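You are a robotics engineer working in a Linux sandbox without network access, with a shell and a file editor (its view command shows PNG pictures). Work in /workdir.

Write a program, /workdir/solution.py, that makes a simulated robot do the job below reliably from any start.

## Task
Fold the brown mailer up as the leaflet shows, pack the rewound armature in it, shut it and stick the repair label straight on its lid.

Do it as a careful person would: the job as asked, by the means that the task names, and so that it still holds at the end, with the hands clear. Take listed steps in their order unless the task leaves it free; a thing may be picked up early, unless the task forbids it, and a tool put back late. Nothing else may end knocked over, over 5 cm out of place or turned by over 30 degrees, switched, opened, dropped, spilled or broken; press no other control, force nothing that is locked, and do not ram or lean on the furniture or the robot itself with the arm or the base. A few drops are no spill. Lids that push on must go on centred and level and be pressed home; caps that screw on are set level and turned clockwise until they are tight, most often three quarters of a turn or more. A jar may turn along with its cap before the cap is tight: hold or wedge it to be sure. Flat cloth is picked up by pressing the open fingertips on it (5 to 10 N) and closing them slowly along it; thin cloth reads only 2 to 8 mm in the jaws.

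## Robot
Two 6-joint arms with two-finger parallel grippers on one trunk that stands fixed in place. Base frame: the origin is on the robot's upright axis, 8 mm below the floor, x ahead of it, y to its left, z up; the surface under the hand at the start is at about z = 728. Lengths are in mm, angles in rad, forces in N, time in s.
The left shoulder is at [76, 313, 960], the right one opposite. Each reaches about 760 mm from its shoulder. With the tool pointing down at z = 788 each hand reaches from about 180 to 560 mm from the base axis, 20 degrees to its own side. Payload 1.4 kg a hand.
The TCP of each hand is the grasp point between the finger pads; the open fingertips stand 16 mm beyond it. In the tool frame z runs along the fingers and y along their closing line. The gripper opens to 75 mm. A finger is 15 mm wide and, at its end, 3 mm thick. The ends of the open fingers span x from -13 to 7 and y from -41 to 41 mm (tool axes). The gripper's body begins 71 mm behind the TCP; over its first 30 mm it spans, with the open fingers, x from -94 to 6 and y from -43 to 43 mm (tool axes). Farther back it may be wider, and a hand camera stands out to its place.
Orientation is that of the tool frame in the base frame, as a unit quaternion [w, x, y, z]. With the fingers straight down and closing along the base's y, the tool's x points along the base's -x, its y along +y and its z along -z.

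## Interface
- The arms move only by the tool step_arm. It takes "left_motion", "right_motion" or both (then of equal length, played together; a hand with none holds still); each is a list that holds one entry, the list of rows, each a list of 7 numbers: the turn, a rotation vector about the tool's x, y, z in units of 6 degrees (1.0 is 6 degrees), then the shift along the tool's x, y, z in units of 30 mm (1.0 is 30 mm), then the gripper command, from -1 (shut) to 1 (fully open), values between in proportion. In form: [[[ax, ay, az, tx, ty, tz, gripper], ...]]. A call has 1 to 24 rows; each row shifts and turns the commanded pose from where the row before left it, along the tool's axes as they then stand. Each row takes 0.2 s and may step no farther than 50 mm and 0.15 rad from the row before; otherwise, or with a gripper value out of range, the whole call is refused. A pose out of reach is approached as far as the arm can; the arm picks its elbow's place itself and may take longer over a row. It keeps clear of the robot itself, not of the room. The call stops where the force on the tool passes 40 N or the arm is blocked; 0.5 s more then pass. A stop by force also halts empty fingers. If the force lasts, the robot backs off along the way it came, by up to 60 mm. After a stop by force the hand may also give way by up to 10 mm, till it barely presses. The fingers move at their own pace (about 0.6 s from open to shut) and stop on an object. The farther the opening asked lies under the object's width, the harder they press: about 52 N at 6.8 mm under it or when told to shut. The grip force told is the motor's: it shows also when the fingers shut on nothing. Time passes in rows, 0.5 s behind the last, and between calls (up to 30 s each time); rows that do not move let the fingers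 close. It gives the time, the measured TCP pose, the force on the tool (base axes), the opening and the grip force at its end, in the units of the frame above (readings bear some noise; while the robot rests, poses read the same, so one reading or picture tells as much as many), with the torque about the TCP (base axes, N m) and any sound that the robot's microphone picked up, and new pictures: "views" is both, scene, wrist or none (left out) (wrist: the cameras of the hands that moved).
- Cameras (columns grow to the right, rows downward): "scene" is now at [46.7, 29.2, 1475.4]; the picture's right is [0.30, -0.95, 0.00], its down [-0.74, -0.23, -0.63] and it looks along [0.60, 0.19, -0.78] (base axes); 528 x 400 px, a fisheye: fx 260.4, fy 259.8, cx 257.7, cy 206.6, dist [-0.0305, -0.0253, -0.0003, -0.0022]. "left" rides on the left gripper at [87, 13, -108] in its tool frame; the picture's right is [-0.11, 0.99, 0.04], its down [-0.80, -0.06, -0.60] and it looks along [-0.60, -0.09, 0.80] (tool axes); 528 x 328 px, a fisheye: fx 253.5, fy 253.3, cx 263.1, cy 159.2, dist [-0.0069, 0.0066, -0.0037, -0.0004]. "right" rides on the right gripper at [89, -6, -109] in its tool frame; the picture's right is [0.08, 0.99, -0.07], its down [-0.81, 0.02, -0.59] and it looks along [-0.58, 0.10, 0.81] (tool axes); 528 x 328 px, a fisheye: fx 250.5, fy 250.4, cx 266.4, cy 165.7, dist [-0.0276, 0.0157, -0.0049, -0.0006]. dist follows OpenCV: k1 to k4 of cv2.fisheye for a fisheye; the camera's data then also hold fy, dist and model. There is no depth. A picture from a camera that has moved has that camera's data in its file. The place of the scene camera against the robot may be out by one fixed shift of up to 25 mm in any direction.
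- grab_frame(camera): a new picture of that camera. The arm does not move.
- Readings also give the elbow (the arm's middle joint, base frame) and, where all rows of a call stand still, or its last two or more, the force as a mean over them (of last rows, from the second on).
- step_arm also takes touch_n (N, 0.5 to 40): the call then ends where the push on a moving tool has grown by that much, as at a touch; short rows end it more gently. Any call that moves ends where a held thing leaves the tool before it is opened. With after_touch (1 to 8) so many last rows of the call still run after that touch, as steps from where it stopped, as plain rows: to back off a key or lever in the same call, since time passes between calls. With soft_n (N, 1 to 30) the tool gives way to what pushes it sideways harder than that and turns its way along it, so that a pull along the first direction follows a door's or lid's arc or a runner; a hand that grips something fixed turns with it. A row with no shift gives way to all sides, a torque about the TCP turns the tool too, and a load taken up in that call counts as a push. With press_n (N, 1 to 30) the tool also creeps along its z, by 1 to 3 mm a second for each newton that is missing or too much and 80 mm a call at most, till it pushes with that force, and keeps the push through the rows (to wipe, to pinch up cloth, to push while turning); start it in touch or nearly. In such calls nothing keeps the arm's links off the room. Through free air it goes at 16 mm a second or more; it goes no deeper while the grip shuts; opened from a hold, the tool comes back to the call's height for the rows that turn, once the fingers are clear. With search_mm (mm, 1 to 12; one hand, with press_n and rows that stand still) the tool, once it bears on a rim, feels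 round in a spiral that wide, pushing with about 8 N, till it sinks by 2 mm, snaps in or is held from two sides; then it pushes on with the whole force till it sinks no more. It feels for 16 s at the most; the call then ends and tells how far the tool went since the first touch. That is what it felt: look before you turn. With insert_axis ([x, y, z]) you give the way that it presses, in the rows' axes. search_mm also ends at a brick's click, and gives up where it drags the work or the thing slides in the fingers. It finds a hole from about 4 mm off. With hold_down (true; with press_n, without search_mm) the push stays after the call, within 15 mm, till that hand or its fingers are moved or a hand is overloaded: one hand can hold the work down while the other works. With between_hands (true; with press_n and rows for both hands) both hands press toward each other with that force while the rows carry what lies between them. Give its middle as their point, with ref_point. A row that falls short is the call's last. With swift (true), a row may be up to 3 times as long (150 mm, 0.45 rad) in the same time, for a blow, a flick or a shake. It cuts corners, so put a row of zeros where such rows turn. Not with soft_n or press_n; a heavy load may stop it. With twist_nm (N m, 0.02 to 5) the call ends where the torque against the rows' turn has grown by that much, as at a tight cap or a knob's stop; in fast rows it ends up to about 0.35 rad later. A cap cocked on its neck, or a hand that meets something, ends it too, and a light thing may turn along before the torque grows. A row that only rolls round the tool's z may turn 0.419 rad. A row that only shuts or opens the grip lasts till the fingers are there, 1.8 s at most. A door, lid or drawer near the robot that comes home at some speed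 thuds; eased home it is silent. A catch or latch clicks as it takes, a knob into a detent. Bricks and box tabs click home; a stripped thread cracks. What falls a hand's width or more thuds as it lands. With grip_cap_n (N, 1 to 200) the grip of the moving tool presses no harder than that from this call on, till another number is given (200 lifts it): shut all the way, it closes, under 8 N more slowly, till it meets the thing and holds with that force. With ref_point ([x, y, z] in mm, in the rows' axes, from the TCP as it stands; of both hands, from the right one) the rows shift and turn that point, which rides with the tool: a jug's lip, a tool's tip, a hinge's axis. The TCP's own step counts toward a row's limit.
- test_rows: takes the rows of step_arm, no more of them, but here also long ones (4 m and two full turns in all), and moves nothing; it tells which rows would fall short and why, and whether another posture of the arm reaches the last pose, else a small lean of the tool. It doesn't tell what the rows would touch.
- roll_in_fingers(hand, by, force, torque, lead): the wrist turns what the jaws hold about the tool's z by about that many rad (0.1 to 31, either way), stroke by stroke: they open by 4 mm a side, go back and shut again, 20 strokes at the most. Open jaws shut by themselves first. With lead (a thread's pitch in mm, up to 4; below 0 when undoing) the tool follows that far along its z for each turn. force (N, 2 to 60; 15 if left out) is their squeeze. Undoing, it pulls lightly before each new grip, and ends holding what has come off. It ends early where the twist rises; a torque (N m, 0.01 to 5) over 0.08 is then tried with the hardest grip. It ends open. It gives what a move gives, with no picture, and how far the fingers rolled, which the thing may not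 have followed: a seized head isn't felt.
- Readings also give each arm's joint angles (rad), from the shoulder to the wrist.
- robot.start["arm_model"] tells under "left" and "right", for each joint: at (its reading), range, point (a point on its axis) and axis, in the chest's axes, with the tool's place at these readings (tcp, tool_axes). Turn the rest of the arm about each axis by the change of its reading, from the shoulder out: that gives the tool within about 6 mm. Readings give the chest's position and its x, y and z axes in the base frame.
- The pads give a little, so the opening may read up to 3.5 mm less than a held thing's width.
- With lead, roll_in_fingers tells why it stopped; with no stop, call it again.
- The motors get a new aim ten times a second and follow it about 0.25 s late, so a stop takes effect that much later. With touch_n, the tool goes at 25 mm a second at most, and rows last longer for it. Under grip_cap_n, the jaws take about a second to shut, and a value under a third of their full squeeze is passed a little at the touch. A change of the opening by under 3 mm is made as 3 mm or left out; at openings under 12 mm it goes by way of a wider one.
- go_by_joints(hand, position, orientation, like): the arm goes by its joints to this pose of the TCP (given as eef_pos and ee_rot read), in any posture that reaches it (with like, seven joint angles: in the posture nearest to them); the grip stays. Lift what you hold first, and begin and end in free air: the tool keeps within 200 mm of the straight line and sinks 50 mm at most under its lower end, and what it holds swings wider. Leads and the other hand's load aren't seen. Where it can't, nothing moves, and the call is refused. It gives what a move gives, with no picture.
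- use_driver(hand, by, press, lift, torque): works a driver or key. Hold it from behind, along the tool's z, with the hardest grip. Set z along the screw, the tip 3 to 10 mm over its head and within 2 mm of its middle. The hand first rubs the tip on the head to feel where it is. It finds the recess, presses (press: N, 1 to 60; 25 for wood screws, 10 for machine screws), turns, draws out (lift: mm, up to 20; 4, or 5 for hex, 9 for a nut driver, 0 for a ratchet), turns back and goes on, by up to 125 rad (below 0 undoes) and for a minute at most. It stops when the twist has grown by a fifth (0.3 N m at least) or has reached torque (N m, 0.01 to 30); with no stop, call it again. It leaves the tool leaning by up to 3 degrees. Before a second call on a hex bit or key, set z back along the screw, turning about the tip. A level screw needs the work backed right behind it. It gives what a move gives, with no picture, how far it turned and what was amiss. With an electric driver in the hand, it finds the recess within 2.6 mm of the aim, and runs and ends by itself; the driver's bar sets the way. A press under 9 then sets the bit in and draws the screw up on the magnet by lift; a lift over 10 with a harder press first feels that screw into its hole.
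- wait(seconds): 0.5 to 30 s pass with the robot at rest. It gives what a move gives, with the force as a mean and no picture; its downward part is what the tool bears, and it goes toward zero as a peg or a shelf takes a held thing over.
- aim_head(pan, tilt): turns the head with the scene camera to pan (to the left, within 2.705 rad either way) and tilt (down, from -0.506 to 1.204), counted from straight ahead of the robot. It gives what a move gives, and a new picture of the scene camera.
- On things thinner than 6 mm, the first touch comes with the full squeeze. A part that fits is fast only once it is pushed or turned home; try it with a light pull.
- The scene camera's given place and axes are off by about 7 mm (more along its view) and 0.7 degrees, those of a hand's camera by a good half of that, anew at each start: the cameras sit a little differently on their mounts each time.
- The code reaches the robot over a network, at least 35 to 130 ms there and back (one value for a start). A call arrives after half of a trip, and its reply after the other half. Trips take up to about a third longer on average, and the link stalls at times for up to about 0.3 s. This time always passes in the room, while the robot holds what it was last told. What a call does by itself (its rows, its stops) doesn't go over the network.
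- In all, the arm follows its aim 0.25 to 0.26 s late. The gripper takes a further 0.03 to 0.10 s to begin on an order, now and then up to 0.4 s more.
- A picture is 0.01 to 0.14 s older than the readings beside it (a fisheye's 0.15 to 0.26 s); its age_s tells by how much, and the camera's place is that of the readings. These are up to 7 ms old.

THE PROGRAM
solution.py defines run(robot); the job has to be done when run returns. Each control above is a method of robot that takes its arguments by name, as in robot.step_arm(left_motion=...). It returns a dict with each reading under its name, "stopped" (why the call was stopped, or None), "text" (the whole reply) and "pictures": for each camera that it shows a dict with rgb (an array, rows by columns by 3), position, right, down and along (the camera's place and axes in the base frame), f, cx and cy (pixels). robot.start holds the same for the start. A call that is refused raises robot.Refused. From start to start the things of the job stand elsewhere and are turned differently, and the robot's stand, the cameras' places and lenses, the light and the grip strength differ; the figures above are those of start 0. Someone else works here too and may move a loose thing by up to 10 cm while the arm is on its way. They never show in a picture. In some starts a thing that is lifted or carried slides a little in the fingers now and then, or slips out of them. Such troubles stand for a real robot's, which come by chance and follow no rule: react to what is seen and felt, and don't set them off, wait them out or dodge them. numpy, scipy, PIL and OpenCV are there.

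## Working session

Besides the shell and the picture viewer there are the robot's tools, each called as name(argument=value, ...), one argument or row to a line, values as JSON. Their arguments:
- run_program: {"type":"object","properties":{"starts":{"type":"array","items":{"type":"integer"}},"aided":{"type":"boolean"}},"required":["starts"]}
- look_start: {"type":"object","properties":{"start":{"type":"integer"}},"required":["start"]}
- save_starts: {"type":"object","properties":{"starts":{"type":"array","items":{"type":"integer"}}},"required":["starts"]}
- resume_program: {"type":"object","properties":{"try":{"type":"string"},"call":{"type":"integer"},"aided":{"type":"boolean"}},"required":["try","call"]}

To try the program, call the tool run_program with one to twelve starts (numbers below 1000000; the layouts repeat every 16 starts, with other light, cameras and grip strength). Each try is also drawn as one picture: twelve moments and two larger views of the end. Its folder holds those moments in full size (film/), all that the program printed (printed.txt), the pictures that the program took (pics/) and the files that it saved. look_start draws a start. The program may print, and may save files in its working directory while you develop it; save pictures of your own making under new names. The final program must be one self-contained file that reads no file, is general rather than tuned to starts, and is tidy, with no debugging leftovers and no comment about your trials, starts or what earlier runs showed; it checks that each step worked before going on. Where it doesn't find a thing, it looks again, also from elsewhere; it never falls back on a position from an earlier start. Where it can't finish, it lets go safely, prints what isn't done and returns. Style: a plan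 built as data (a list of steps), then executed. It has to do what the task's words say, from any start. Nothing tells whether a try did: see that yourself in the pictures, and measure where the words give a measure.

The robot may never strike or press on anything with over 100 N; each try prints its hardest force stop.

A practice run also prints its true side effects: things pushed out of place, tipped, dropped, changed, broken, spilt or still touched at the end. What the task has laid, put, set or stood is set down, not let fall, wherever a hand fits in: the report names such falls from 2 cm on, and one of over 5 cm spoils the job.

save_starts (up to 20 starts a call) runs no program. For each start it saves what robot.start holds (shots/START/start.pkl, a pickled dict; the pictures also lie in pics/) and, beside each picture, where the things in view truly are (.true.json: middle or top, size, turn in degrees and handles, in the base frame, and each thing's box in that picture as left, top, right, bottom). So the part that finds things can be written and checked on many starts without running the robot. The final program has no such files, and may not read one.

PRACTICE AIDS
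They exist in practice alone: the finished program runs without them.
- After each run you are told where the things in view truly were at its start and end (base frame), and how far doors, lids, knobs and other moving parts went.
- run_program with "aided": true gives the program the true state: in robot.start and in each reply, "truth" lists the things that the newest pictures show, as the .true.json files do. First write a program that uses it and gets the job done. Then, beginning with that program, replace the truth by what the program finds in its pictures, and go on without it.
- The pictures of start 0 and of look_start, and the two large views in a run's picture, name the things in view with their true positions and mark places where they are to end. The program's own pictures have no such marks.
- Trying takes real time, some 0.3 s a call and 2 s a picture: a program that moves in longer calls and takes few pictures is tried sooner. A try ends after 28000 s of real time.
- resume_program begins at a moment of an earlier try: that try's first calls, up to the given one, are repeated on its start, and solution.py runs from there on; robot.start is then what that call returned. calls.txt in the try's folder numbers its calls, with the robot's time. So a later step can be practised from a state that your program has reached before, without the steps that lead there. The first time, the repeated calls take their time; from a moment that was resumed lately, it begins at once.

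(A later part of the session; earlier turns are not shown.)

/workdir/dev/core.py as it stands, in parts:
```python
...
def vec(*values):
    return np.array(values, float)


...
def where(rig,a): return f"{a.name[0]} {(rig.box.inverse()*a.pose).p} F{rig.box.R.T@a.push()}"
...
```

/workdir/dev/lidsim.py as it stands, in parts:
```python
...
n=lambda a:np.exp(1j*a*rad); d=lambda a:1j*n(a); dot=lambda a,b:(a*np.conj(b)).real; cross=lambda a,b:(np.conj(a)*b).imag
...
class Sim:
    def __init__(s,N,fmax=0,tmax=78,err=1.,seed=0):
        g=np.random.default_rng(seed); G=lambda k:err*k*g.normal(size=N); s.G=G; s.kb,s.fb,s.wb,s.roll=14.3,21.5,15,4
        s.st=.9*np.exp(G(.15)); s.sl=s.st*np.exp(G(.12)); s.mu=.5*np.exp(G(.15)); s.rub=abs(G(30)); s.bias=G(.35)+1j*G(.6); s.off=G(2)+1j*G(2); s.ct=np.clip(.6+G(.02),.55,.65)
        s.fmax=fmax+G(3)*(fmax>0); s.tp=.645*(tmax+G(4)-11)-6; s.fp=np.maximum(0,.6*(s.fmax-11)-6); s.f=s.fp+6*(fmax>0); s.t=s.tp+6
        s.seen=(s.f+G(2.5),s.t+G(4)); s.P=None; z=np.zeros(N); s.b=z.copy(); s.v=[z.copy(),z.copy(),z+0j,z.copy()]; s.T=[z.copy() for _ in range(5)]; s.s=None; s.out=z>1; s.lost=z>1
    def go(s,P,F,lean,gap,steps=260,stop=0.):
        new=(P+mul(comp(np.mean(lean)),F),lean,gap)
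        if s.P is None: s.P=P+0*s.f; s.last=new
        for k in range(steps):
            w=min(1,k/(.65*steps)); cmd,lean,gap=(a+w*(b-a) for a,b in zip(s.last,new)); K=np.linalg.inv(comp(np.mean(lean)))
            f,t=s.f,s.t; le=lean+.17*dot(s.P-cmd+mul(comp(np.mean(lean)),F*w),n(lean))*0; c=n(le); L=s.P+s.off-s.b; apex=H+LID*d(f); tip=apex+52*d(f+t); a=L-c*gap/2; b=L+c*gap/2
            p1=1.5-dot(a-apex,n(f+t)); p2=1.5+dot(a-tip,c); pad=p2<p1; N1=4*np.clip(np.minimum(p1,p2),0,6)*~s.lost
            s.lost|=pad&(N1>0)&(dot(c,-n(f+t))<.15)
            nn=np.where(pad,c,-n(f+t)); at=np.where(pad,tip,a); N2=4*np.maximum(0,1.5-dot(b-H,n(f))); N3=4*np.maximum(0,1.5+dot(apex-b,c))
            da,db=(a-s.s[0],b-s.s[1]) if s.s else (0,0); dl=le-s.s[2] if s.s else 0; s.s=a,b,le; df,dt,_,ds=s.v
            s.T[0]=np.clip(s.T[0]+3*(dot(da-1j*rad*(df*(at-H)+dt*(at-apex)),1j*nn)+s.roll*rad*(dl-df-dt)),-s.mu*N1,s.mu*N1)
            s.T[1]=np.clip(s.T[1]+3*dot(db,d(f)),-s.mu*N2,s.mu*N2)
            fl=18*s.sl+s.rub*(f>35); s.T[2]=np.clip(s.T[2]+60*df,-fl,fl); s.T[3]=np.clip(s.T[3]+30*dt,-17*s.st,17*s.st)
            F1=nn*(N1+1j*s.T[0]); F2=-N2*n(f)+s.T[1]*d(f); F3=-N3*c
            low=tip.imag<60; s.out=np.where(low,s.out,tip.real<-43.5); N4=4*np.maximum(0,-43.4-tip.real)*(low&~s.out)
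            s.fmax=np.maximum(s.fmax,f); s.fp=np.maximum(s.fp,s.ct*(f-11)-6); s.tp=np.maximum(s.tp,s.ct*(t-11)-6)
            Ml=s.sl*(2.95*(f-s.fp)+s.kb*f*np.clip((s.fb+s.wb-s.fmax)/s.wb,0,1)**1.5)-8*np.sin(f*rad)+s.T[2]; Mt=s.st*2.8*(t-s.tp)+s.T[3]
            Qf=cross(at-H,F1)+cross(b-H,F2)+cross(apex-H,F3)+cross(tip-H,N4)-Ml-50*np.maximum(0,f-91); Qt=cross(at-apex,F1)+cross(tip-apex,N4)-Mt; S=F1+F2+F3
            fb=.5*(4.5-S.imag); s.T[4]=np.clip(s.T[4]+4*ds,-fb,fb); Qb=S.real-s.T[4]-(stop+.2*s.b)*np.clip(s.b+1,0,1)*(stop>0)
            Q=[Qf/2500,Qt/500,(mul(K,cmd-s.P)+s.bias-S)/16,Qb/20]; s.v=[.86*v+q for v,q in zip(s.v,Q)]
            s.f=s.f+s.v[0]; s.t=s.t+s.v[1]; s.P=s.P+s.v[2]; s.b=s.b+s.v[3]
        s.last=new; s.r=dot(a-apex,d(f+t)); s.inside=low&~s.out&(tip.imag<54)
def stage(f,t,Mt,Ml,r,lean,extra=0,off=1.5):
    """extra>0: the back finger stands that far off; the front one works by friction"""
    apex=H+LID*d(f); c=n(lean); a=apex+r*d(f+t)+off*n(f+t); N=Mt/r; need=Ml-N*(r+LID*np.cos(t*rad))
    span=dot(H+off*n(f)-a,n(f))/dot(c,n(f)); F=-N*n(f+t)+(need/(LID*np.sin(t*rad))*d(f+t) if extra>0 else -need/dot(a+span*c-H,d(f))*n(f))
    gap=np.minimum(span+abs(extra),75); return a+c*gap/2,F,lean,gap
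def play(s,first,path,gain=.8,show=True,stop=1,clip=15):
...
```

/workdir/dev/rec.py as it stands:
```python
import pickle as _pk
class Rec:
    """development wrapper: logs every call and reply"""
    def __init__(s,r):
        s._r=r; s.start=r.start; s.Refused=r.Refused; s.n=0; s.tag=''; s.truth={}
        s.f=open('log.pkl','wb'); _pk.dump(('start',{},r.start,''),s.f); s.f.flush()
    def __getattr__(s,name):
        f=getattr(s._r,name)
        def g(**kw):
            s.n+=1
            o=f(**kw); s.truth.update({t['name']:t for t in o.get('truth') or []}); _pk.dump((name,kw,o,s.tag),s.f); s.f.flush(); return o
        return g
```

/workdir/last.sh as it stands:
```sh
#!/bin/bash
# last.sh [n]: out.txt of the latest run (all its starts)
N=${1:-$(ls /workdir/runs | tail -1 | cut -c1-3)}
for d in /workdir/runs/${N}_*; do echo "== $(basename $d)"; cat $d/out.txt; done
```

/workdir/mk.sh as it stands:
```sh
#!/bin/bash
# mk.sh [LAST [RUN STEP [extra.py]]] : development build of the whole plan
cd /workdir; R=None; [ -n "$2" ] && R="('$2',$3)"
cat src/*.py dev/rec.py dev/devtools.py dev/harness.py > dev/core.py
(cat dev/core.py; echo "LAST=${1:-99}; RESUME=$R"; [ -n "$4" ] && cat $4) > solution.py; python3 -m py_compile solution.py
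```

resume_program(
  try="090_start16",
  call=402,
  aided=true,
)

```text
start 16: the program ran to its end; ended at 692 s after 68 calls; force stops 0; side effects: none; picture: runs/095_start16/film.png
truly, at the start (base frame, mm): brown mailer middle [391.0, 82.0, 729.0], turned 83.0 degrees; rewound armature middle [510.0, 301.0, 746.0], turned -170.0 degrees; brown mailer inside top [387.0, 83.0, 731.0], turned 83.0 degrees; repair label middle [393.0, -305.0, 803.0], turned -73.0 degrees; brown mailer left back ear middle [302.0, -22.0, 729.0], turned to 0.0 degrees (shut 90.0, open 0.0); brown mailer left lid wing middle [228.0, -6.0, 729.0], turned to 0.0 degrees (shut 90.0, open 0.0); brown mailer left wall top middle [370.0, -77.0, 729.0], turned to -0.0 degrees (shut 90.0, open 0.0); brown mailer left inner wall middle [366.0, -109.0, 729.0], turned to -0.0 degrees (shut 90.0, open 0.0); brown mailer left outer wall middle [374.0, -44.0, 729.0], turned to -0.0 degrees (shut 90.0, open 0.0); brown mailer back wall middle [315.0, 92.0, 729.0], turned to -0.0 degrees (shut 90.0, open 0.0); brown mailer lid middle [241.0, 102.0, 729.0], turned to -0.0 degrees (shut 90.0, open 0.0); brown mailer left front ear middle [450.0, -41.0, 729.0], turned to -0.0 degrees (shut 90.0, open 0.0); brown mailer tuck flap middle [171.0, 111.0, 729.0], turned to -0.0 degrees (shut 90.0, open 0.0); label feeder middle [441.0, -290.0, 765.0], turned -73.0 degrees; brown mailer front wall middle [466.0, 73.0, 729.0], turned to -0.0 degrees (shut 90.0, open 0.0); brown mailer right lid wing middle [256.0, 209.0, 729.0], turned to 0.0 degrees (shut 90.0, open 0.0)
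truly, at the end (base frame, mm): brown mailer middle [369.0, 144.0, 729.0], turned -91.0 degrees; rewound armature middle [369.0, 140.0, 749.0], turned 88.0 degrees; brown mailer inside top [373.0, 144.0, 731.0], turned -91.0 degrees; repair label middle [393.0, -305.0, 803.0], turned -73.0 degrees; brown mailer left lid wing middle [385.0, 231.0, 825.0], turned to 88.9 degrees (shut 90.0, open 0.0); brown mailer left wall top middle [371.0, 239.0, 788.0], turned to 94.2 degrees (shut 90.0, open 0.0); brown mailer left outer wall middle [372.0, 242.0, 759.0], turned to 89.5 degrees (shut 90.0, open 0.0); brown mailer left inner wall middle [371.0, 235.0, 759.0], turned to 85.1 degrees (shut 90.0, open 0.0); label feeder middle [441.0, -290.0, 765.0], turned -73.0 degrees; brown mailer tuck flap middle [365.0, 144.0, 871.0], turned to 80.1 degrees (shut 90.0, open 0.0); brown mailer lid middle [404.0, 143.0, 831.0], turned to 17.7 degrees (shut 90.0, open 0.0); brown mailer front wall middle [323.0, 145.0, 759.0], turned to 89.5 degrees (shut 90.0, open 0.0); brown mailer back wall middle [416.0, 143.0, 759.0], turned to 89.2 degrees (shut 90.0, open 0.0); brown mailer right lid wing middle [381.0, 57.0, 825.0], turned to 91.7 degrees (shut 90.0, open 0.0); brown mailer right wall top middle [367.0, 49.0, 788.0], turned to 94.5 degrees (shut 90.0, open 0.0); brown mailer right inner wall middle [367.0, 52.0, 759.0], turned to 84.8 degrees (shut 90.0, open 0.0)
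truly, parts that move: brown mailer left back ear turns from 90 (shut) to 0 (open) degrees: 0 at the start, 0 to 89.4 on the way, 89.4 at the end; brown mailer left lid wing turns from 90 (shut) to 0 (open) degrees: 0 at the start, 0 to 89 on the way, 88.9 at the end; brown mailer left wall top turns from 90 (shut) to 0 (open) degrees: -0 at the start, -0 to 94.3 on the way, 94.2 at the end; brown mailer left inner wall turns from 90 (shut) to 0 (open) degrees: -0 at the start, -0 to 85.1 on the way, 85.1 at the end; brown mailer left outer wall turns from 90 (shut) to 0 (open) degrees: -0 at the start, -0 to 89.6 on the way, 89.5 at the end; brown mailer back wall turns from 90 (shut) to 0 (open) degrees: -0 at the start, -0 to 91.3 on the way, 89.2 at the end; brown mailer lid turns from 90 (shut) to 0 (open) degrees: -0 at the start, -0 to 51.2 on the way, 17.7 at the end; brown mailer left front ear turns from 90 (shut) to 0 (open) degrees: -0 at the start, -0 to 89.4 on the way, 89.4 at the end
```

```bash
cd /workdir && ./last.sh
```

```text
== 095_start16
 look err 1,0,2 B=90 F=90 Li=85(90) Lw=89 Lo=90 Lt=94(90) Ri=85(90) Rw=92(100) Ro=90 Rt=95(90) tuck=44(41) |  .[3. -0.] lid=10 tuck=60 |  .[0. 0.] Lbe=89 tuck=77 |  .[-1. -1.] tuck=97 |  .[-1. -2.] lid=6 tuck=114 |  .[-1. -0.] Rfe=89 tuck=125 |  .[-3. -1.] lid=11 |  .[0. 2.] lid=16 |  .[5. 3.] lid=22 tuck=129 |  .[14. 10.] lid=25 tuck=137 |  .[12. 11.] err 1,-2,1 Lfe=89 lid=37 |  .[12. 10.] err 2,-3,1 lid=51 tuck=141 |  .pressed err 2,-3,1 lid=34 tuck=127 |  look lid=18 tuck=80(75) | shut the lid: the lid did not stay shut
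#470 16:shut_lid (369, 144, -91) | 
cpu 7.7 | 
```

```bash
cd /workdir && cat dev/force.py dev/show.py dev/geo.py && sed -n 1,200p runs/095_start16/calls.txt | tail -5; grep -n "" runs/095_start16/calls.txt | tail -70 | cut -c1-70 | grep step_arm | head -30
```

```text
# force.py RUN STATEFILE FROM TO [hand]: tips and spring force (box frame) after each move; RUN must have been resumed at STATEFILE
import sys; sys.path.insert(0,'/workdir/dev')
from core import *
from geo import log
import glob
L=log(sys.argv[1]); job,n=load_state(sys.argv[2]); d=glob.glob(f'/workdir/runs/{sys.argv[1]}*')[0]
off=int(open(d+'/calls.txt').read().strip().split('\n')[-1].split()[0])-(len(L)-1)
for i in range(n+1,min(int(sys.argv[4])+1,len(L)+off)):
    nm,kw,o,tag=L[i-off]
    for a in job.arms:
        if nm=='go_by_joints' and kw['hand']==a.name:
            w,*v=kw['orientation']; a.command=Pose(kw['position'],rotation(unit(v)*2*math.atan2(norm(v),w)))*Pose(TIP)
        if a.name+'_motion' in kw:
            for r in kw[a.name+'_motion'][0]: a.command=a.command*Pose(-TIP)*Pose(30*vec(*r[3:6]),rotation(math.radians(6)*vec(*r[:3])))*Pose(TIP)
            a.read(o)
            if i>=int(sys.argv[3]) and a.name[0] in (sys.argv[5] if len(sys.argv)>5 else 'lr'):
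                J=job.box.R.T@a.jacobian(a.q)[3:]; s=a.solve(a.command,a.q,true=False)[0]-a.q
                T={SHORT[t['name'][13:]]:t['now'] for k in range(1,4) if i+k-off<len(L) for t in L[i+k-off][2].get('truth') or [] if 'now' in t}
                print(i,a.name[0],job.box.inverse()(a.pose.p).round(),a.gap,'F',job.box.R.T@a.push(),'C',np.diag(J/SPRINGS@J.T),'T',(s*SPRINGS/1000),*[f'{k}={T[k]}' for k in sys.argv[6:] if k in T])
# show.py RUN STEP FROM TO : tips in the believed box frame at the end of each call
import sys; sys.path.insert(0,'/workdir/dev')
from core import *
from geo import log
import glob
np.set_printoptions(precision=0,suppress=True,linewidth=200)
L=log(sys.argv[1]); d=glob.glob(f'/workdir/runs/{sys.argv[1]}*')[0]
job,n=load_state(sys.argv[2] if '/' in sys.argv[2] else f'{d}/state{sys.argv[2]}.pkl'); off=int(open(d+'/calls.txt').read().strip().split('\n')[-1].split()[0])-(len(L)-1)
I=lambda v:' '.join(str(int(round(x))) for x in v)
for i in range(int(sys.argv[3]),min(int(sys.argv[4])+1,len(L)+off)):
    nm,kw,o,tag=L[i-off]
    if nm=='grab_frame':
        cv2.imwrite(f'/workdir/tmp/p{i}.png',o['pictures'][kw['camera']]['rgb'][...,::-1]); print(i,kw['camera'],end='; '); continue
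    for a in job.arms:
        if a.name+'_motion' in kw:
            a.read(o); print(i,a.name[0],len(kw[a.name+'_motion'][0]),'p',I(job.box.inverse()(a.pose.p)),'gap',a.gap,'q',I(np.degrees(a.q)),'F',I(o[a.name+'_force']),o.get('heard') or '')
import pickle,json,numpy as np,cv2
def load(s):
    d=pickle.load(open(f'/workdir/shots/{s}/start.pkl','rb'))
    T={}
    for c in ['scene','left','right']:
        for t in json.load(open(f'/workdir/shots/{s}/pics/000_{c}.true.json'))['things']: T[t['name']]=t
    return d,T
def project(p,P):
    P=np.asarray(P,float)-p['position']
    x,y,z=P@p['right'],P@p['down'],P@p['along']
    r=np.hypot(x,y)+1e-9; t=np.arctan2(r,z); k=p['dist']
    td=t*(1+k[0]*t**2+k[1]*t**4+k[2]*t**6+k[3]*t**8)
    return np.stack([p['cx']+p['f']*td*x/r,p['cy']+p['fy']*td*y/r],-1)
def ray(p,uv):
    uv=np.asarray(uv,float); a=(uv[...,0]-p['cx'])/p['f']; b=(uv[...,1]-p['cy'])/p['fy']
    td=np.hypot(a,b)+1e-9; t=td.copy(); k=p['dist']
    for _ in range(12): t=td/(1+k[0]*t**2+k[1]*t**4+k[2]*t**6+k[3]*t**8)
    s=np.sin(t)/td
    return (a*s)[...,None]*np.array(p['right'])+(b*s)[...,None]*np.array(p['down'])+np.cos(t)[...,None]*np.array(p['along'])
def onz(p,uv,z):
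    d=ray(p,uv); return p['position']+d*((z-p['position'][2])/d[...,2:3])
import glob
def log(run):
    f=open(glob.glob(f'/workdir/runs/{run}*/log.pkl')[0],'rb'); out=[]
    while True:
        try: out.append(pickle.load(f))
        except Exception: return out
196 311.5 s step_arm
197 314.5 s step_arm
198 322.1 s wait
199 322.1 s grab_frame
200 322.2 s grab_frame
401:401 627.5 s step_arm
402:402 630.3 s step_arm
403:403 632.9 s step_arm
407:407 641.7 s step_arm
408:408 642.5 s step_arm
409:409 643.2 s step_arm
410:410 644.0 s step_arm
411:411 644.7 s step_arm
412:412 645.7 s step_arm
413:413 647.4 s step_arm
417:417 648.8 s step_arm
421:421 650.2 s step_arm
425:425 651.2 s step_arm
429:429 652.1 s step_arm
433:433 653.0 s step_arm
437:437 653.9 s step_arm
441:441 655.6 s step_arm
445:445 656.7 s step_arm
449:449 658.0 s step_arm
453:453 659.3 s step_arm
457:457 663.0 s step_arm
462:462 676.5 s step_arm
463:463 679.1 s step_arm
467:467 684.4 s step_arm
468:468 687.0 s step_arm
469:469 689.2 s step_arm
470:470 691.8 s step_arm
```

```bash
cd /workdir && python3 dev/force.py 095 runs/090_start16/state16.pkl 411 457 l lid tuck Lw Rw B | cut -c1-170; python3 dev/show.py 095 runs/090_start16/state16.pkl 437 457 >/dev/null; cat dev/mont.py
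```

```text
411 l [ 14.  64. 200.] 58.1 F [-0.5 -0.7  1.4] C [6.  7.3 4.1] T [-0.1  0.3 -1.6  0.1 -0.  -0. ] lid=9.6 tuck=59.6 Lw=89.0 Rw=91.8 B=91.3
412 l [ 13.  53. 191.] 55.1 F [-0.5 -0.4  1.5] C [6.  7.3 4. ] T [ 0.1 -0.7 -0.2  0.   0.   0.1] lid=9.6 tuck=59.6 Lw=89.0 Rw=91.8 B=91.3
413 l [ 12.  28. 172.] 49.0 F [-0.6 -0.5 -1.2] C [5.9 7.3 3.9] T [0.4 0.7 0.3 0.3 0.1 0.1] lid=9.6 tuck=59.6 Lw=89.0 Rw=91.8 B=91.3
417 l [ 11.  26. 161.] 46.0 F [ 0.2  1.  -4.8] C [5.9 7.4 3.8] T [0.2 2.3 0.3 0.1 0.1 0.1] lid=8.8 tuck=77.0 Lw=89.0 Rw=91.8 B=91.3
421 l [ 11.  26. 149.] 39.1 F [ 0.6  1.6 -5.1] C [6.  7.5 3.7] T [ 0.   2.2  0.4 -0.   0.1 -0. ] lid=7.4 tuck=96.9 Lw=89.0 Rw=91.8 B=91.3
425 l [ 11.  30. 141.] 36.1 F [ 0.7  1.8 -4.3] C [6.  7.6 3.7] T [-0.3  2.  -0.2 -0.1  0.1 -0.1] lid=6.5 tuck=113.5 Lw=89.0 Rw=91.8 B=91.3
429 l [ 12.  33. 136.] 33.1 F [ 0.9  1.7 -4.4] C [6.1 7.6 3.7] T [-0.4  2.3 -0.6 -0.1  0.1 -0.1] lid=4.9 tuck=125.1 Lw=89.0 Rw=91.8 B=91.3
433 l [ 13.  21. 131.] 33.1 F [ 0.5  0.1 -2.3] C [6.1 7.4 3.8] T [ 0.3  0.9  0.5  0.1 -0.   0. ] lid=11.2 tuck=123.4 Lw=89.0 Rw=91.8 B=91.3
437 l [ 13.  15. 127.] 33.1 F [ 0.6 -0.5 -3.8] C [6.1 7.2 4. ] T [ 0.8  1.4  1.3  0.4 -0.1  0.1] lid=15.8 tuck=123.2 Lw=89.0 Rw=91.8 B=91.3
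441 l [ 14.  10. 119.] 32.7 F [ 0.5 -1.  -3.6] C [6.2 6.8 4.4] T [ 0.4  1.8  0.4  0.5 -0.2  0.1] lid=21.5 tuck=128.9 Lw=89.0 Rw=91.8 B=91.3
445 l [ 15.  10. 112.] 32.7 F [ 0.6 -0.5 -2.6] C [6.3 6.1 5.2] T [ 0.4  1.1  0.6  0.4 -0.2  0.1] lid=25.1 tuck=136.7 Lw=89.0 Rw=91.8 B=91.3
449 l [17.  2. 98.] 32.7 F [ 1.3 -0.2 -5.4] C [6.4 5.3 5.6] T [ 0.2  1.9  1.1  0.7 -0.4  0.2] lid=37.4 tuck=139.2 Lw=89.0 Rw=91.8 B=91.3
453 l [17.  1. 80.] 36.5 F [ 0.5 -0.6 -5.3] C [6.5 4.8 5.9] T [ 0.2  1.7  0.9  1.  -0.3  0.2] lid=51.2 tuck=140.6 Lw=89.0 Rw=91.8 B=91.3
457 l [17.  6. 77.] 55.9 F [  0.5  -3.7 -10.2] C [6.  8.1 3.3] T [ 0.8  4.8  3.1  1.4 -0.2  0.4] lid=33.9 tuck=126.9 Lw=89.0 Rw=91.8 B=91.3
import sys,cv2,numpy as np
# mont.py out cols scale files...   (wrist pictures are turned upright)
out,cols,sc=sys.argv[1],int(sys.argv[2]),float(sys.argv[3]); ims=[]
for f in sys.argv[4:]:
    im=cv2.imread(f)
    if f.endswith('left.png') or f.endswith('right.png'): im=im[::-1,::-1].copy()
    im=cv2.resize(im,None,fx=sc,fy=sc,interpolation=cv2.INTER_CUBIC if sc>1 else cv2.INTER_AREA)
    cv2.putText(im,f.split('/')[-1][:-4],(3,14),0,0.5,(0,255,255),1); ims.append(im)
H=max(i.shape[0] for i in ims);W=max(i.shape[1] for i in ims)
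M=np.zeros((H*-(-len(ims)//cols),W*cols,3),np.uint8)
for k,i in enumerate(ims): M[k//cols*H:k//cols*H+i.shape[0],k%cols*W:k%cols*W+i.shape[1]]=i
cv2.imwrite(out,M)
```

```bash
cd /workdir && cat > dev/lidopt2.py <<'EOF'
import sys; sys.path.insert(0,'/workdir/dev')
from lidsim import *
M=lambda a,rest:2.6*(a-np.maximum(rest,.6*(a-11)))+32
names='r t dg kc kt2 l0 r2 ki step km kr keep'.split()
def trial(p,N,err,seed,show=False,case=None,old=False,kb=None):
    r,t,dg,kc,kt2,l0,r2,ki,step,km,kr,keep=p; path=[]
    case=np.arange(N)%4 if case is None else np.full(N,case)
    s=Sim(N,vec(0,0,42,88)[case],vec(78,78,130,105)[case],err=err,seed=seed); f0,t0=s.seen; f0=f0*(case>1)
    s.kb=14.3*np.exp(s.G(.12)); s.fb=23+s.G(2); s.wb=17*np.exp(s.G(.25))
    if kb: s.kb,s.fb,s.wb=kb
    ML=lambda f:M(f,f0)+ki*(case<2)*np.interp(f,(0,21.5,36),(0,277,0))
    for f,tt,e in ((8,np.maximum(65,t0+5),15),(5.5,np.maximum(84,t0+10),8),(3,100,0),(1,(100+t)/2+1,0),(0,t,0)):
        P,F,l,g=stage(f0+f,tt,1.2*M(tt,t0),.72*ML(f0+f),r,l0,-e); path.append((P-n(l)*dg/2,F,l,g-dg))
    def carry(f,extra=0):
        w=np.clip((f-f0)/(68-f0),0,1); P,F,l,g=stage(f,t,kt2*M(t,t0),kc*ML(f)+extra,r+w*(r2-r),l0+w*(34-l0),0); return P-n(l)*dg/2,F,l,g-dg
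    if old: path+=[carry(f0+w*(68-f0)) for w in (.12,.25,.4,.6,.8,1)]
    play(s,lambda f,t,o:stage(f0,t,0,0,r,l0,26,o),path,show=show)
    if old: return s
    f=f0+0.; extra=0*f; lag=s.lag*keep; done=f>99; o=[]; tp=s.tp*0; ins=done.copy(); cnt=0*f
    for k in range(13):
        goal=np.minimum(f+step,68); P,F,l,g=carry(goal,extra); s.go(P+lag,F,l,g,stop=np.maximum(.01,F.real))
        miss=np.angle((P-H)/(s.P-H))/rad; f=goal-miss; extra=np.clip(extra+km*miss,-150,350); lag=lag+kr*(abs(P-H)-abs(s.P-H))*(P-H)/abs(P-H)
        new=(f>62)&~done; ins=np.where(new,s.inside,ins); tp=np.where(new,s.tp,tp); cnt+=~done; done|=new
        pc=lambda v:'%.0f'%v[0] if len(v)==1 else '%.0f-%.0f'%tuple(np.percentile(v,(3,97))); o.append(f'{pc(s.f)}/{pc(s.t)}r{pc(s.r)}')
        if done.all(): break
    s.inside,s.tp=ins,tp
    if show: print('   ',' '.join(o[:9]),'n',pc(cnt),'tp',pc(tp),'ok %.2f %.2f'%(ins.mean(),(ins&(tp<72)).mean()))
    return s
if __name__=='__main__':
    m=vec(41.5,123,4,1.04,.87,11,38,.77,10,8,.5,1)
    if len(sys.argv)<2:
        for kb in ((14.3,21.5,15),(14.3,25,15),(14.3,25,25),(17,23,20)): trial(m,1,0,0,True,0,True,kb)
        trial(m,400,1,99,True,0,True); trial(m,400,1,99,True,0); sys.exit()
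    sd=vec(3,4,3,.2,.15,6,3,.3,2,3,.3,.4); g=np.random.default_rng(int(sys.argv[1])); N=3000
    for it in range(20):
        Pm=m+sd*g.normal(size=(N,len(m))); s=trial(Pm.T,N,1.25,it); ok=s.inside&(s.tp<72)
        m=m+2.2*(Pm[ok].mean(0)-Pm.mean(0)); sd=Pm[ok].std(0)*.95
    print(dict(zip(names,m.round(2).tolist())))
    for c in (0,2,3): trial(m,400,1,99,True,c)
EOF
sed -i 's/    if show: print(.\ .\.join(o),.slide./    s.lag=lag\n&/' dev/lidsim.py && grep -n "s.lag" dev/lidsim.py && time python3 dev/lidopt2.py
```

```text
46:    s.lag=lag
9/60r36 8/78r34 8/94r33 7/108r33 6/120r32 13/119r36 19/119r36 32/121r36 49/116r32 61/116r32 74/116r31 slide 1 ok 1.00
9/60r36 8/78r34 8/94r33 7/108r33 6/120r32 13/119r36 19/119r36 22/124r38 24/137r46 58/127r37 77/116r30 slide -0 ok 1.00
9/60r36 8/78r34 8/94r33 7/108r33 6/120r32 13/119r36 19/119r36 22/124r38 24/137r46 32/137r50 70/126r37 slide -0 ok 1.00
8/61r36 8/79r35 8/94r34 7/108r33 6/120r33 12/119r36 18/119r36 21/125r38 24/136r45 56/127r38 79/114r28 slide -0 ok 1.00
7-11/54-64r30-41 6-11/71-82r29-39 6-11/88-100r28-38 4-10/102-114r27-36 4-9/115-129r29-38 10-15/113-127r34-39 17-24/112-127r34-39 20-47/105-130r29-40 22-54/108-140r28-48 29-68/108-140r28-57 34-82/103-136r26-63 slide -1-1 ok 0.83
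7-11/54-64r30-41 6-11/71-82r29-39 6-11/88-100r28-38 4-10/102-114r27-36 4-9/115-129r29-38 slide -0-0 ok 0.00
    12-17/113-127r34-39 18-43/102-126r29-39 20-59/104-131r28-41 21-72/102-131r27-41 23-80/96-130r24-41 25-85/90-128r21-40 41-91/85-124r20-38 69-92/83-123r19-35 70-93/84-124r19-35 n 4-8 tp 55-68 ok 0.62 0.62
real	0m5.487s
user	0m5.599s
sys	0m0.044s
```

```bash
cd /workdir && echo 'PLAN=[s._replace(tries=2) for s in PLAN]' > dev/twice.py && ./mk.sh 99 090_start16 16 dev/twice.py
```

```text
(no output)
```

resume_program(
  try="090_start16",
  call=402,
  aided=true,
)

```text
start 16: the program ran to its end; ended at 738 s after 131 calls; force stops 0; side effects: none; picture: runs/096_start16/film.png
truly, at the start (base frame, mm): brown mailer middle [391.0, 82.0, 729.0], turned 83.0 degrees; rewound armature middle [510.0, 301.0, 746.0], turned -170.0 degrees; brown mailer inside top [387.0, 83.0, 731.0], turned 83.0 degrees; repair label middle [393.0, -305.0, 803.0], turned -73.0 degrees; brown mailer left back ear middle [302.0, -22.0, 729.0], turned to 0.0 degrees (shut 90.0, open 0.0); brown mailer left lid wing middle [228.0, -6.0, 729.0], turned to 0.0 degrees (shut 90.0, open 0.0); brown mailer left wall top middle [370.0, -77.0, 729.0], turned to -0.0 degrees (shut 90.0, open 0.0); brown mailer left inner wall middle [366.0, -109.0, 729.0], turned to -0.0 degrees (shut 90.0, open 0.0); brown mailer left outer wall middle [374.0, -44.0, 729.0], turned to -0.0 degrees (shut 90.0, open 0.0); brown mailer back wall middle [315.0, 92.0, 729.0], turned to -0.0 degrees (shut 90.0, open 0.0); brown mailer lid middle [241.0, 102.0, 729.0], turned to -0.0 degrees (shut 90.0, open 0.0); brown mailer left front ear middle [450.0, -41.0, 729.0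], turned to -0.0 degrees (shut 90.0, open 0.0); brown mailer tuck flap middle [171.0, 111.0, 729.0], turned to -0.0 degrees (shut 90.0, open 0.0); label feeder middle [441.0, -290.0, 765.0], turned -73.0 degrees; brown mailer front wall middle [466.0, 73.0, 729.0], turned to -0.0 degrees (shut 90.0, open 0.0); brown mailer right lid wing middle [256.0, 209.0, 729.0], turned to 0.0 degrees (shut 90.0, open 0.0)
truly, at the end (base frame, mm): repair label middle [393.0, -305.0, 803.0], turned -73.0 degrees; brown mailer right wall top middle [365.0, 46.0, 788.0], turned to 94.5 degrees (shut 90.0, open 0.0); brown mailer left wall top middle [367.0, 236.0, 788.0], turned to 94.2 degrees (shut 90.0, open 0.0); brown mailer right outer wall middle [365.0, 42.0, 759.0], turned to 89.6 degrees (shut 90.0, open 0.0); brown mailer left outer wall middle [367.0, 239.0, 759.0], turned to 89.6 degrees (shut 90.0, open 0.0); brown mailer right inner wall middle [365.0, 49.0, 759.0], turned to 84.8 degrees (shut 90.0, open 0.0); brown mailer left inner wall middle [367.0, 232.0, 759.0], turned to 85.1 degrees (shut 90.0, open 0.0); brown mailer lid middle [366.0, 141.0, 786.0], turned to 91.3 degrees (shut 90.0, open 0.0); brown mailer front wall middle [319.0, 141.0, 759.0], turned to 89.1 degrees (shut 90.0, open 0.0); label feeder middle [441.0, -290.0, 765.0], turned -73.0 degrees; leaflet middle [776.0, 12.0, 860.0], turned -107.0 degrees
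truly, parts that move: brown mailer left back ear turns from 90 (shut) to 0 (open) degrees: 0 at the start, 0 to 89.4 on the way, 89.4 at the end; brown mailer left lid wing turns from 90 (shut) to 0 (open) degrees: 0 at the start, 0 to 89 on the way, 89 at the end; brown mailer left wall top turns from 90 (shut) to 0 (open) degrees: -0 at the start, -0 to 94.3 on the way, 94.2 at the end; brown mailer left inner wall turns from 90 (shut) to 0 (open) degrees: -0 at the start, -0 to 85.1 on the way, 85.1 at the end; brown mailer left outer wall turns from 90 (shut) to 0 (open) degrees: -0 at the start, -0 to 89.6 on the way, 89.6 at the end; brown mailer back wall turns from 90 (shut) to 0 (open) degrees: -0 at the start, -0 to 91.3 on the way, 91.3 at the end; brown mailer lid turns from 90 (shut) to 0 (open) degrees: -0 at the start, -0 to 91.5 on the way, 91.3 at the end; brown mailer left front ear turns from 90 (shut) to 0 (open) degrees: -0 at the start, -0 to 89.4 on the way, 89.4 at the end
```

```bash
cd /workdir && ./last.sh
```

```text
== 096_start16
 look B=90 F=90 Li=85(90) Lw=89 Lo=90 Lt=94(90) Ri=85(90) Rw=92(100) Ro=90 Rt=95(90) tuck=44(40) |  .[2. -1.] lid=10 tuck=61 |  .[0. -0.] tuck=78 |  .[-1. -1.] Lbe=89 lid=7 tuck=96 |  .[-0. -2.] Rfe=89 tuck=113 |  .[-1. -0.] tuck=123 |  .[-3. -1.] lid=12 |  .[0. 2.] lid=16 |  .[5. 3.] lid=21 tuck=129 |  .[14. 11.] err 1,-2,0 lid=25 tuck=137 |  .[12. 11.] err 1,-2,0 Lfe=89 lid=38 |  .[12. 8.] err 1,-2,0 lid=53 tuck=140 |  .pressed err 2,-2,0 lid=36 tuck=128 |  look err -3,-1,1 lid=18 tuck=80(75) | shut the lid: the lid did not stay shut
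 look |  .[3. -1.] lid=26 |  .[1. -2.] tuck=83 |  .[0. -1.] tuck=98 |  .[-1. -2.] tuck=112 |  .[-2. -1.] tuck=122 |  .[-1. 0.] |  .[0. 2.] lid=32 |  .[2. 2.] lid=39 tuck=125 |  .[3. 3.] lid=47 |  .[5. 3.] lid=54 tuck=133 |  .[6. 5.] lid=62 |  .pressed lid=92 tuck=88 |  look tuck=88(111) | #533 16:shut_lid (366, 141, -90) | 
cpu 14.7 | 
```

```bash
cd /workdir && cat > tmp/e.py <<'EOF'
import sys; sys.path.insert(0,'dev'); from ed import *
f='dev/lidopt2.py'
sub(f,"s.fb=23+s.G(2); s.wb=17*np.exp(s.G(.25))","s.fb=24+s.G(1.5); s.wb=21*np.exp(s.G(.25))")
sub(f,"ML=lambda f:M(f,f0)+ki*(case<2)*np.interp(f,(0,21.5,36),(0,277,0))","whole=case<2; ML=lambda f:M(f,f0)+ki*whole*np.interp(f,(0,21.5),(0,277))")
sub(f,"goal=np.minimum(f+step,68);","broke=whole&(f>fbk); whole=whole&~broke; extra=np.where(broke,0,extra); goal=np.where(broke,fbk+step,np.minimum(f+step,68));")
sub(f,"km kr keep'","km kr keep fbk'"); sub(f,"kr,keep=p","kr,keep,fbk=p"); sub(f,"10,8,.5,1)","10,8,.3,1,32)"); sub(f,".3,.4); g=",".2,.4,3); g="); sub(f,"tp<72","tp<75",0)
EOF
python3 tmp/e.py; python3 dev/lidopt2.py | tail -1; (python3 dev/lidopt2.py 1 > tmp/o1 & python3 dev/lidopt2.py 2 > tmp/o2; wait; cat tmp/o1; head -1 tmp/o2; grep -o "ok.* .*" tmp/o2)
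```

```text
    12-17/113-127r34-39 18-36/107-126r32-39 22-65/86-125r23-39 25-72/80-123r22-38 34-86/80-126r21-38 51-89/87-128r20-40 61-90/92-127r20-38 68-91/93-126r19-37 68-92/93-126r19-36 n 4-7 tp 54-67 ok 0.20 0.20
{'r': 39.93, 't': 129.94, 'dg': 2.34, 'kc': 0.91, 'kt2': 0.93, 'l0': 13.58, 'r2': 37.76, 'ki': 0.54, 'step': 10.57, 'km': 7.44, 'kr': 0.42, 'keep': 0.91, 'fbk': 30.65}
6-11/53-64r29-39 6-11/70-82r27-38 6-11/88-100r26-37 4-10/105-118r26-36 3-8/121-137r30-39 slide -0-0 ok 0.00
    10-16/121-135r33-39 17-23/121-135r34-40 20-44/118-135r32-41 23-64/104-134r24-41 25-71/103-135r22-42 26-85/99-138r21-44 26-89/100-138r19-45 28-91/100-137r18-44 31-92/100-137r18-44 n 5-11 tp 59-73 ok 0.92 0.91
12-30/74-96r33-51 14-29/74-98r33-47 15-29/74-106r32-39 15-29/74-121r28-39 14-29/74-132r21-38 slide -1-0 ok 0.00
    19-37/74-132r22-39 24-48/74-133r22-40 30-61/74-133r23-40 35-73/74-132r22-40 40-83/74-131r21-39 66-85/74-131r21-38 68-86/74-132r20-38 68-87/74-132r19-38 67-87/74-134r19-39 n 4-6 tp 66-75 ok 0.90 0.85
48-57/63-79r31-48 48-57/76-93r29-44 47-57/90-108r28-41 47-59/99-118r27-40 47-60/107-128r26-38 slide -0-1 ok 0.01
    57-71/108-131r26-39 66-82/109-134r26-40 67-81/111-135r26-40 n 1-2 tp 53-69 ok 0.92 0.92
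{'r': 39.89, 't': 130.57, 'dg': 2.65, 'kc': 0.96, 'kt2': 0.94, 'l0': 12.93, 'r2': 38.18, 'ki': 0.52, 'step': 10.26, 'km': 7.86, 'kr': 0.4, 'keep': 0.95, 'fbk': 31.39}
ok 0.00
ok 0.91 0.91
ok 0.00
ok 0.90 0.85
ok 0.01
ok 0.92 0.92
```

```bash
cd /workdir && cat > dev/lidopt3.py <<'EOF'
import sys; sys.path.insert(0,'/workdir/dev')
from lidsim import *
M=lambda a,rest:2.6*(a-np.maximum(rest,.6*(a-11)))+32
names='r0 r fa fb t dg kt kl kc kt2 l0 fe r2 pre gain'.split()
def trial(p,N,err,seed,show=False,case=None):
    r0,r,fa,fb,t,dg,kt,kl,kc,kt2,l0,fe,r2,pre,gain=p; path=[]
    case=np.arange(N)%4 if case is None else np.full(N,case)
    s=Sim(N,np.where(case==3,88,pre+np.random.default_rng(seed+5).normal(size=N)*5),vec(78,78,130,105)[case],err=err,seed=seed); f0,t0=s.seen
    for w,tt,e in ((0,np.maximum(65,t0+5),15),(.3,np.maximum(84,t0+10),8),(.6,100,0),(.8,(100+t)/2+1,0),(1,t,0)):
        f=f0+fa+w*(fb-fa); P,F,l,g=stage(f,tt,kt*M(tt,t0),kl*M(f,f0),r,l0,-e); path.append((P-n(l)*dg/2,F,l,g-dg))
    for w in (.12,.25,.4,.6,.8,1):
        f=f0+fb+w*(fe-f0-fb); P,F,l,g=stage(f,t,kt2*M(t,t0),kc*M(f,f0),r+w*(r2-r),l0+w*(34-l0),0); path.append((P-n(l)*dg/2,F,l,g-dg))
    play(s,lambda f,t,o:stage(f0,t,0,0,r0,l0,26,o),path,gain=gain,show=show); return s
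if __name__=='__main__':
    m=vec(42,41.5,8,0,123,4,1.2,.72,1.04,.87,11,68,38,50,.8); sd=vec(2,3,3,3,4,3,.15,.3,.2,.15,6,2,3,8,.15); g=np.random.default_rng(int(sys.argv[1])); N=3000
    for c in (0,2,3): print(trial(m,400,1,99,False,c).inside.mean(),end=' ')
    for it in range(24):
        Pm=m+sd*g.normal(size=(N,len(m))); s=trial(Pm.T,N,1.35,it); ok=s.inside&(s.tp<78)
        m=m+2.5*(Pm[ok].mean(0)-Pm.mean(0)); sd=Pm[ok].std(0)*.96
    print(dict(zip(names,m.round(2).tolist())))
    for c in (0,2,3): trial(m,400,1,99,True,c)
EOF
(python3 dev/lidopt3.py 1 > tmp/o1 & python3 dev/lidopt3.py 2 > tmp/o2; wait; cat tmp/o1; head -1 tmp/o2; grep -o "ok.*" tmp/o2)
```

```text
0.31 0.9775 0.9075 {'r0': 42.34, 'r': 42.9, 'fa': 12.05, 'fb': -2.62, 't': 124.58, 'dg': 4.29, 'kt': 1.15, 'kl': 0.81, 'kc': 1.09, 'kt2': 0.86, 'l0': 12.64, 'fe': 68.52, 'r2': 38.8, 'pre': 52.17, 'gain': 0.9}
33-50/43-66r22-39 35-54/43-80r11-37 34-58/40-95r-0-36 30-63/26-109r-19-35 28-62/22-123r-30-34 33-66/21-125r-23-34 37-71/21-131r-23-38 38-77/21-131r-23-41 44-86/21-133r-20-43 53-92/21-133r-19-43 64-95/11-131r-19-42 slide -0-3 ok 0.61
29-43/76-93r34-51 28-42/78-94r34-47 25-40/87-103r33-39 22-39/102-116r31-38 20-37/114-127r30-37 24-40/114-127r31-38 32-46/115-128r31-39 37-51/115-129r32-40 48-59/113-130r31-40 58-69/110-129r30-40 68-80/107-129r26-39 slide 0-1 ok 0.97
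50-61/63-78r34-49 50-60/70-90r32-45 49-58/83-105r29-40 48-58/94-115r26-39 46-57/101-125r26-38 48-59/101-125r26-38 51-62/103-127r26-38 54-65/103-128r26-39 56-69/103-130r27-40 60-73/103-131r27-41 64-78/103-131r27-41 slide -0-1 ok 0.90
0.31 0.9775 0.9075 {'r0': 42.09, 'r': 42.61, 'fa': 12.02, 'fb': -3.29, 't': 124.04, 'dg': 4.11, 'kt': 1.14, 'kl': 0.76, 'kc': 1.1, 'kt2': 0.89, 'l0': 13.92, 'fe': 68.83, 'r2': 38.36, 'pre': 52.22, 'gain': 0.87}
ok 0.59
ok 0.97
ok 0.91
```

```bash
cd /workdir && cat > tmp/e.py <<'EOF'
import sys; sys.path.insert(0,'dev'); from ed import *
f='dev/lidsim.py'
sub(f,"s.fp=np.maximum(0,.6*(s.fmax-11)-6)","s.fp=np.maximum(0,.67*s.fmax-24)")
sub(f,"s.fp=np.maximum(s.fp,s.ct*(f-11)-6)","s.fp=np.maximum(s.fp,(s.ct+.07)*f-24)")
sub(f,"s.kb,s.fb,s.wb,s.roll=14.3,21.5,15,4","s.kb,s.fb,s.wb,s.roll=14.3,24.5,24,4")
sub(f,"s.tp=.645*(tmax","s.tp=.63*(tmax")
f='dev/lidopt3.py'
sub(f,"vec(78,78,130,105)[case]","vec(124,132,140,135)[case]")
sub(f,"((0,np.maximum(65,t0+5),15),(.3,np.maximum(84,t0+10),8),(.6,100,0),(.8,(100+t)/2+1,0),(1,t,0))","((0,t0+5,15),(.3,t0+10,8),(.6,100,0),(.8,(100+t)/2+1,0),(1,t,0))")
sub(f,"    for c in (0,2,3): print(","    trial(m+np.eye(15)[13]*7,1,0,0,True,2)\n    for c in (0,2,3): print(")
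sub(f,"s.tp<78","s.tp<82")
EOF
python3 tmp/e.py; (python3 dev/lidopt3.py 1 > tmp/o1 & python3 dev/lidopt3.py 2 > tmp/o2; wait; cat tmp/o1; sed -n 2p tmp/o2; grep -o "ok.*" tmp/o2)
```

```text
24/88r40 24/90r40 24/97r37 23/110r36 23/120r36 27/120r36 34/120r35 42/120r35 52/120r34 62/120r34 72/120r33 slide 0 ok 1.00
0.9775 0.97 0.9675 {'r0': 40.79, 'r': 40.58, 'fa': 7.78, 'fb': -0.6, 't': 124.03, 'dg': 5.14, 'kt': 1.21, 'kl': 0.74, 'kc': 1.07, 'kt2': 0.85, 'l0': 11.88, 'fe': 68.37, 'r2': 37.96, 'pre': 55.36, 'gain': 0.81}
18-34/70-87r33-48 17-34/70-89r32-44 17-34/91-105r31-36 16-34/103-117r30-36 16-34/114-127r30-35 21-38/113-126r30-35 30-45/113-126r30-35 37-51/113-127r30-36 47-60/113-128r30-38 59-70/111-129r28-37 70-83/106-128r25-37 slide 0-1 ok 0.99
17-34/80-98r32-50 17-33/81-100r32-44 18-33/91-104r31-36 17-34/103-117r30-36 16-34/115-127r30-35 21-38/114-127r31-35 30-44/114-127r31-35 37-50/114-127r31-36 46-59/114-129r30-37 58-68/113-129r28-37 70-81/107-128r26-36 slide 0-1 ok 0.99
41-51/79-95r32-50 40-50/79-99r32-47 40-50/92-109r32-40 41-51/103-119r31-38 40-53/111-127r29-37 43-58/110-127r28-37 47-61/110-128r28-37 52-64/111-129r28-37 58-69/112-129r28-37 63-73/112-129r28-37 68-78/112-130r27-37 slide -0-1 ok 0.97
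0.9775 0.97 0.9675 {'r0': 40.55, 'r': 40.66, 'fa': 7.85, 'fb': -0.91, 't': 124.11, 'dg': 5.18, 'kt': 1.21, 'kl': 0.72, 'kc': 1.07, 'kt2': 0.85, 'l0': 12.57, 'fe': 68.35, 'r2': 37.87, 'pre': 55.52, 'gain': 0.81}
ok 1.00
ok 0.99
ok 0.99
ok 0.98
```

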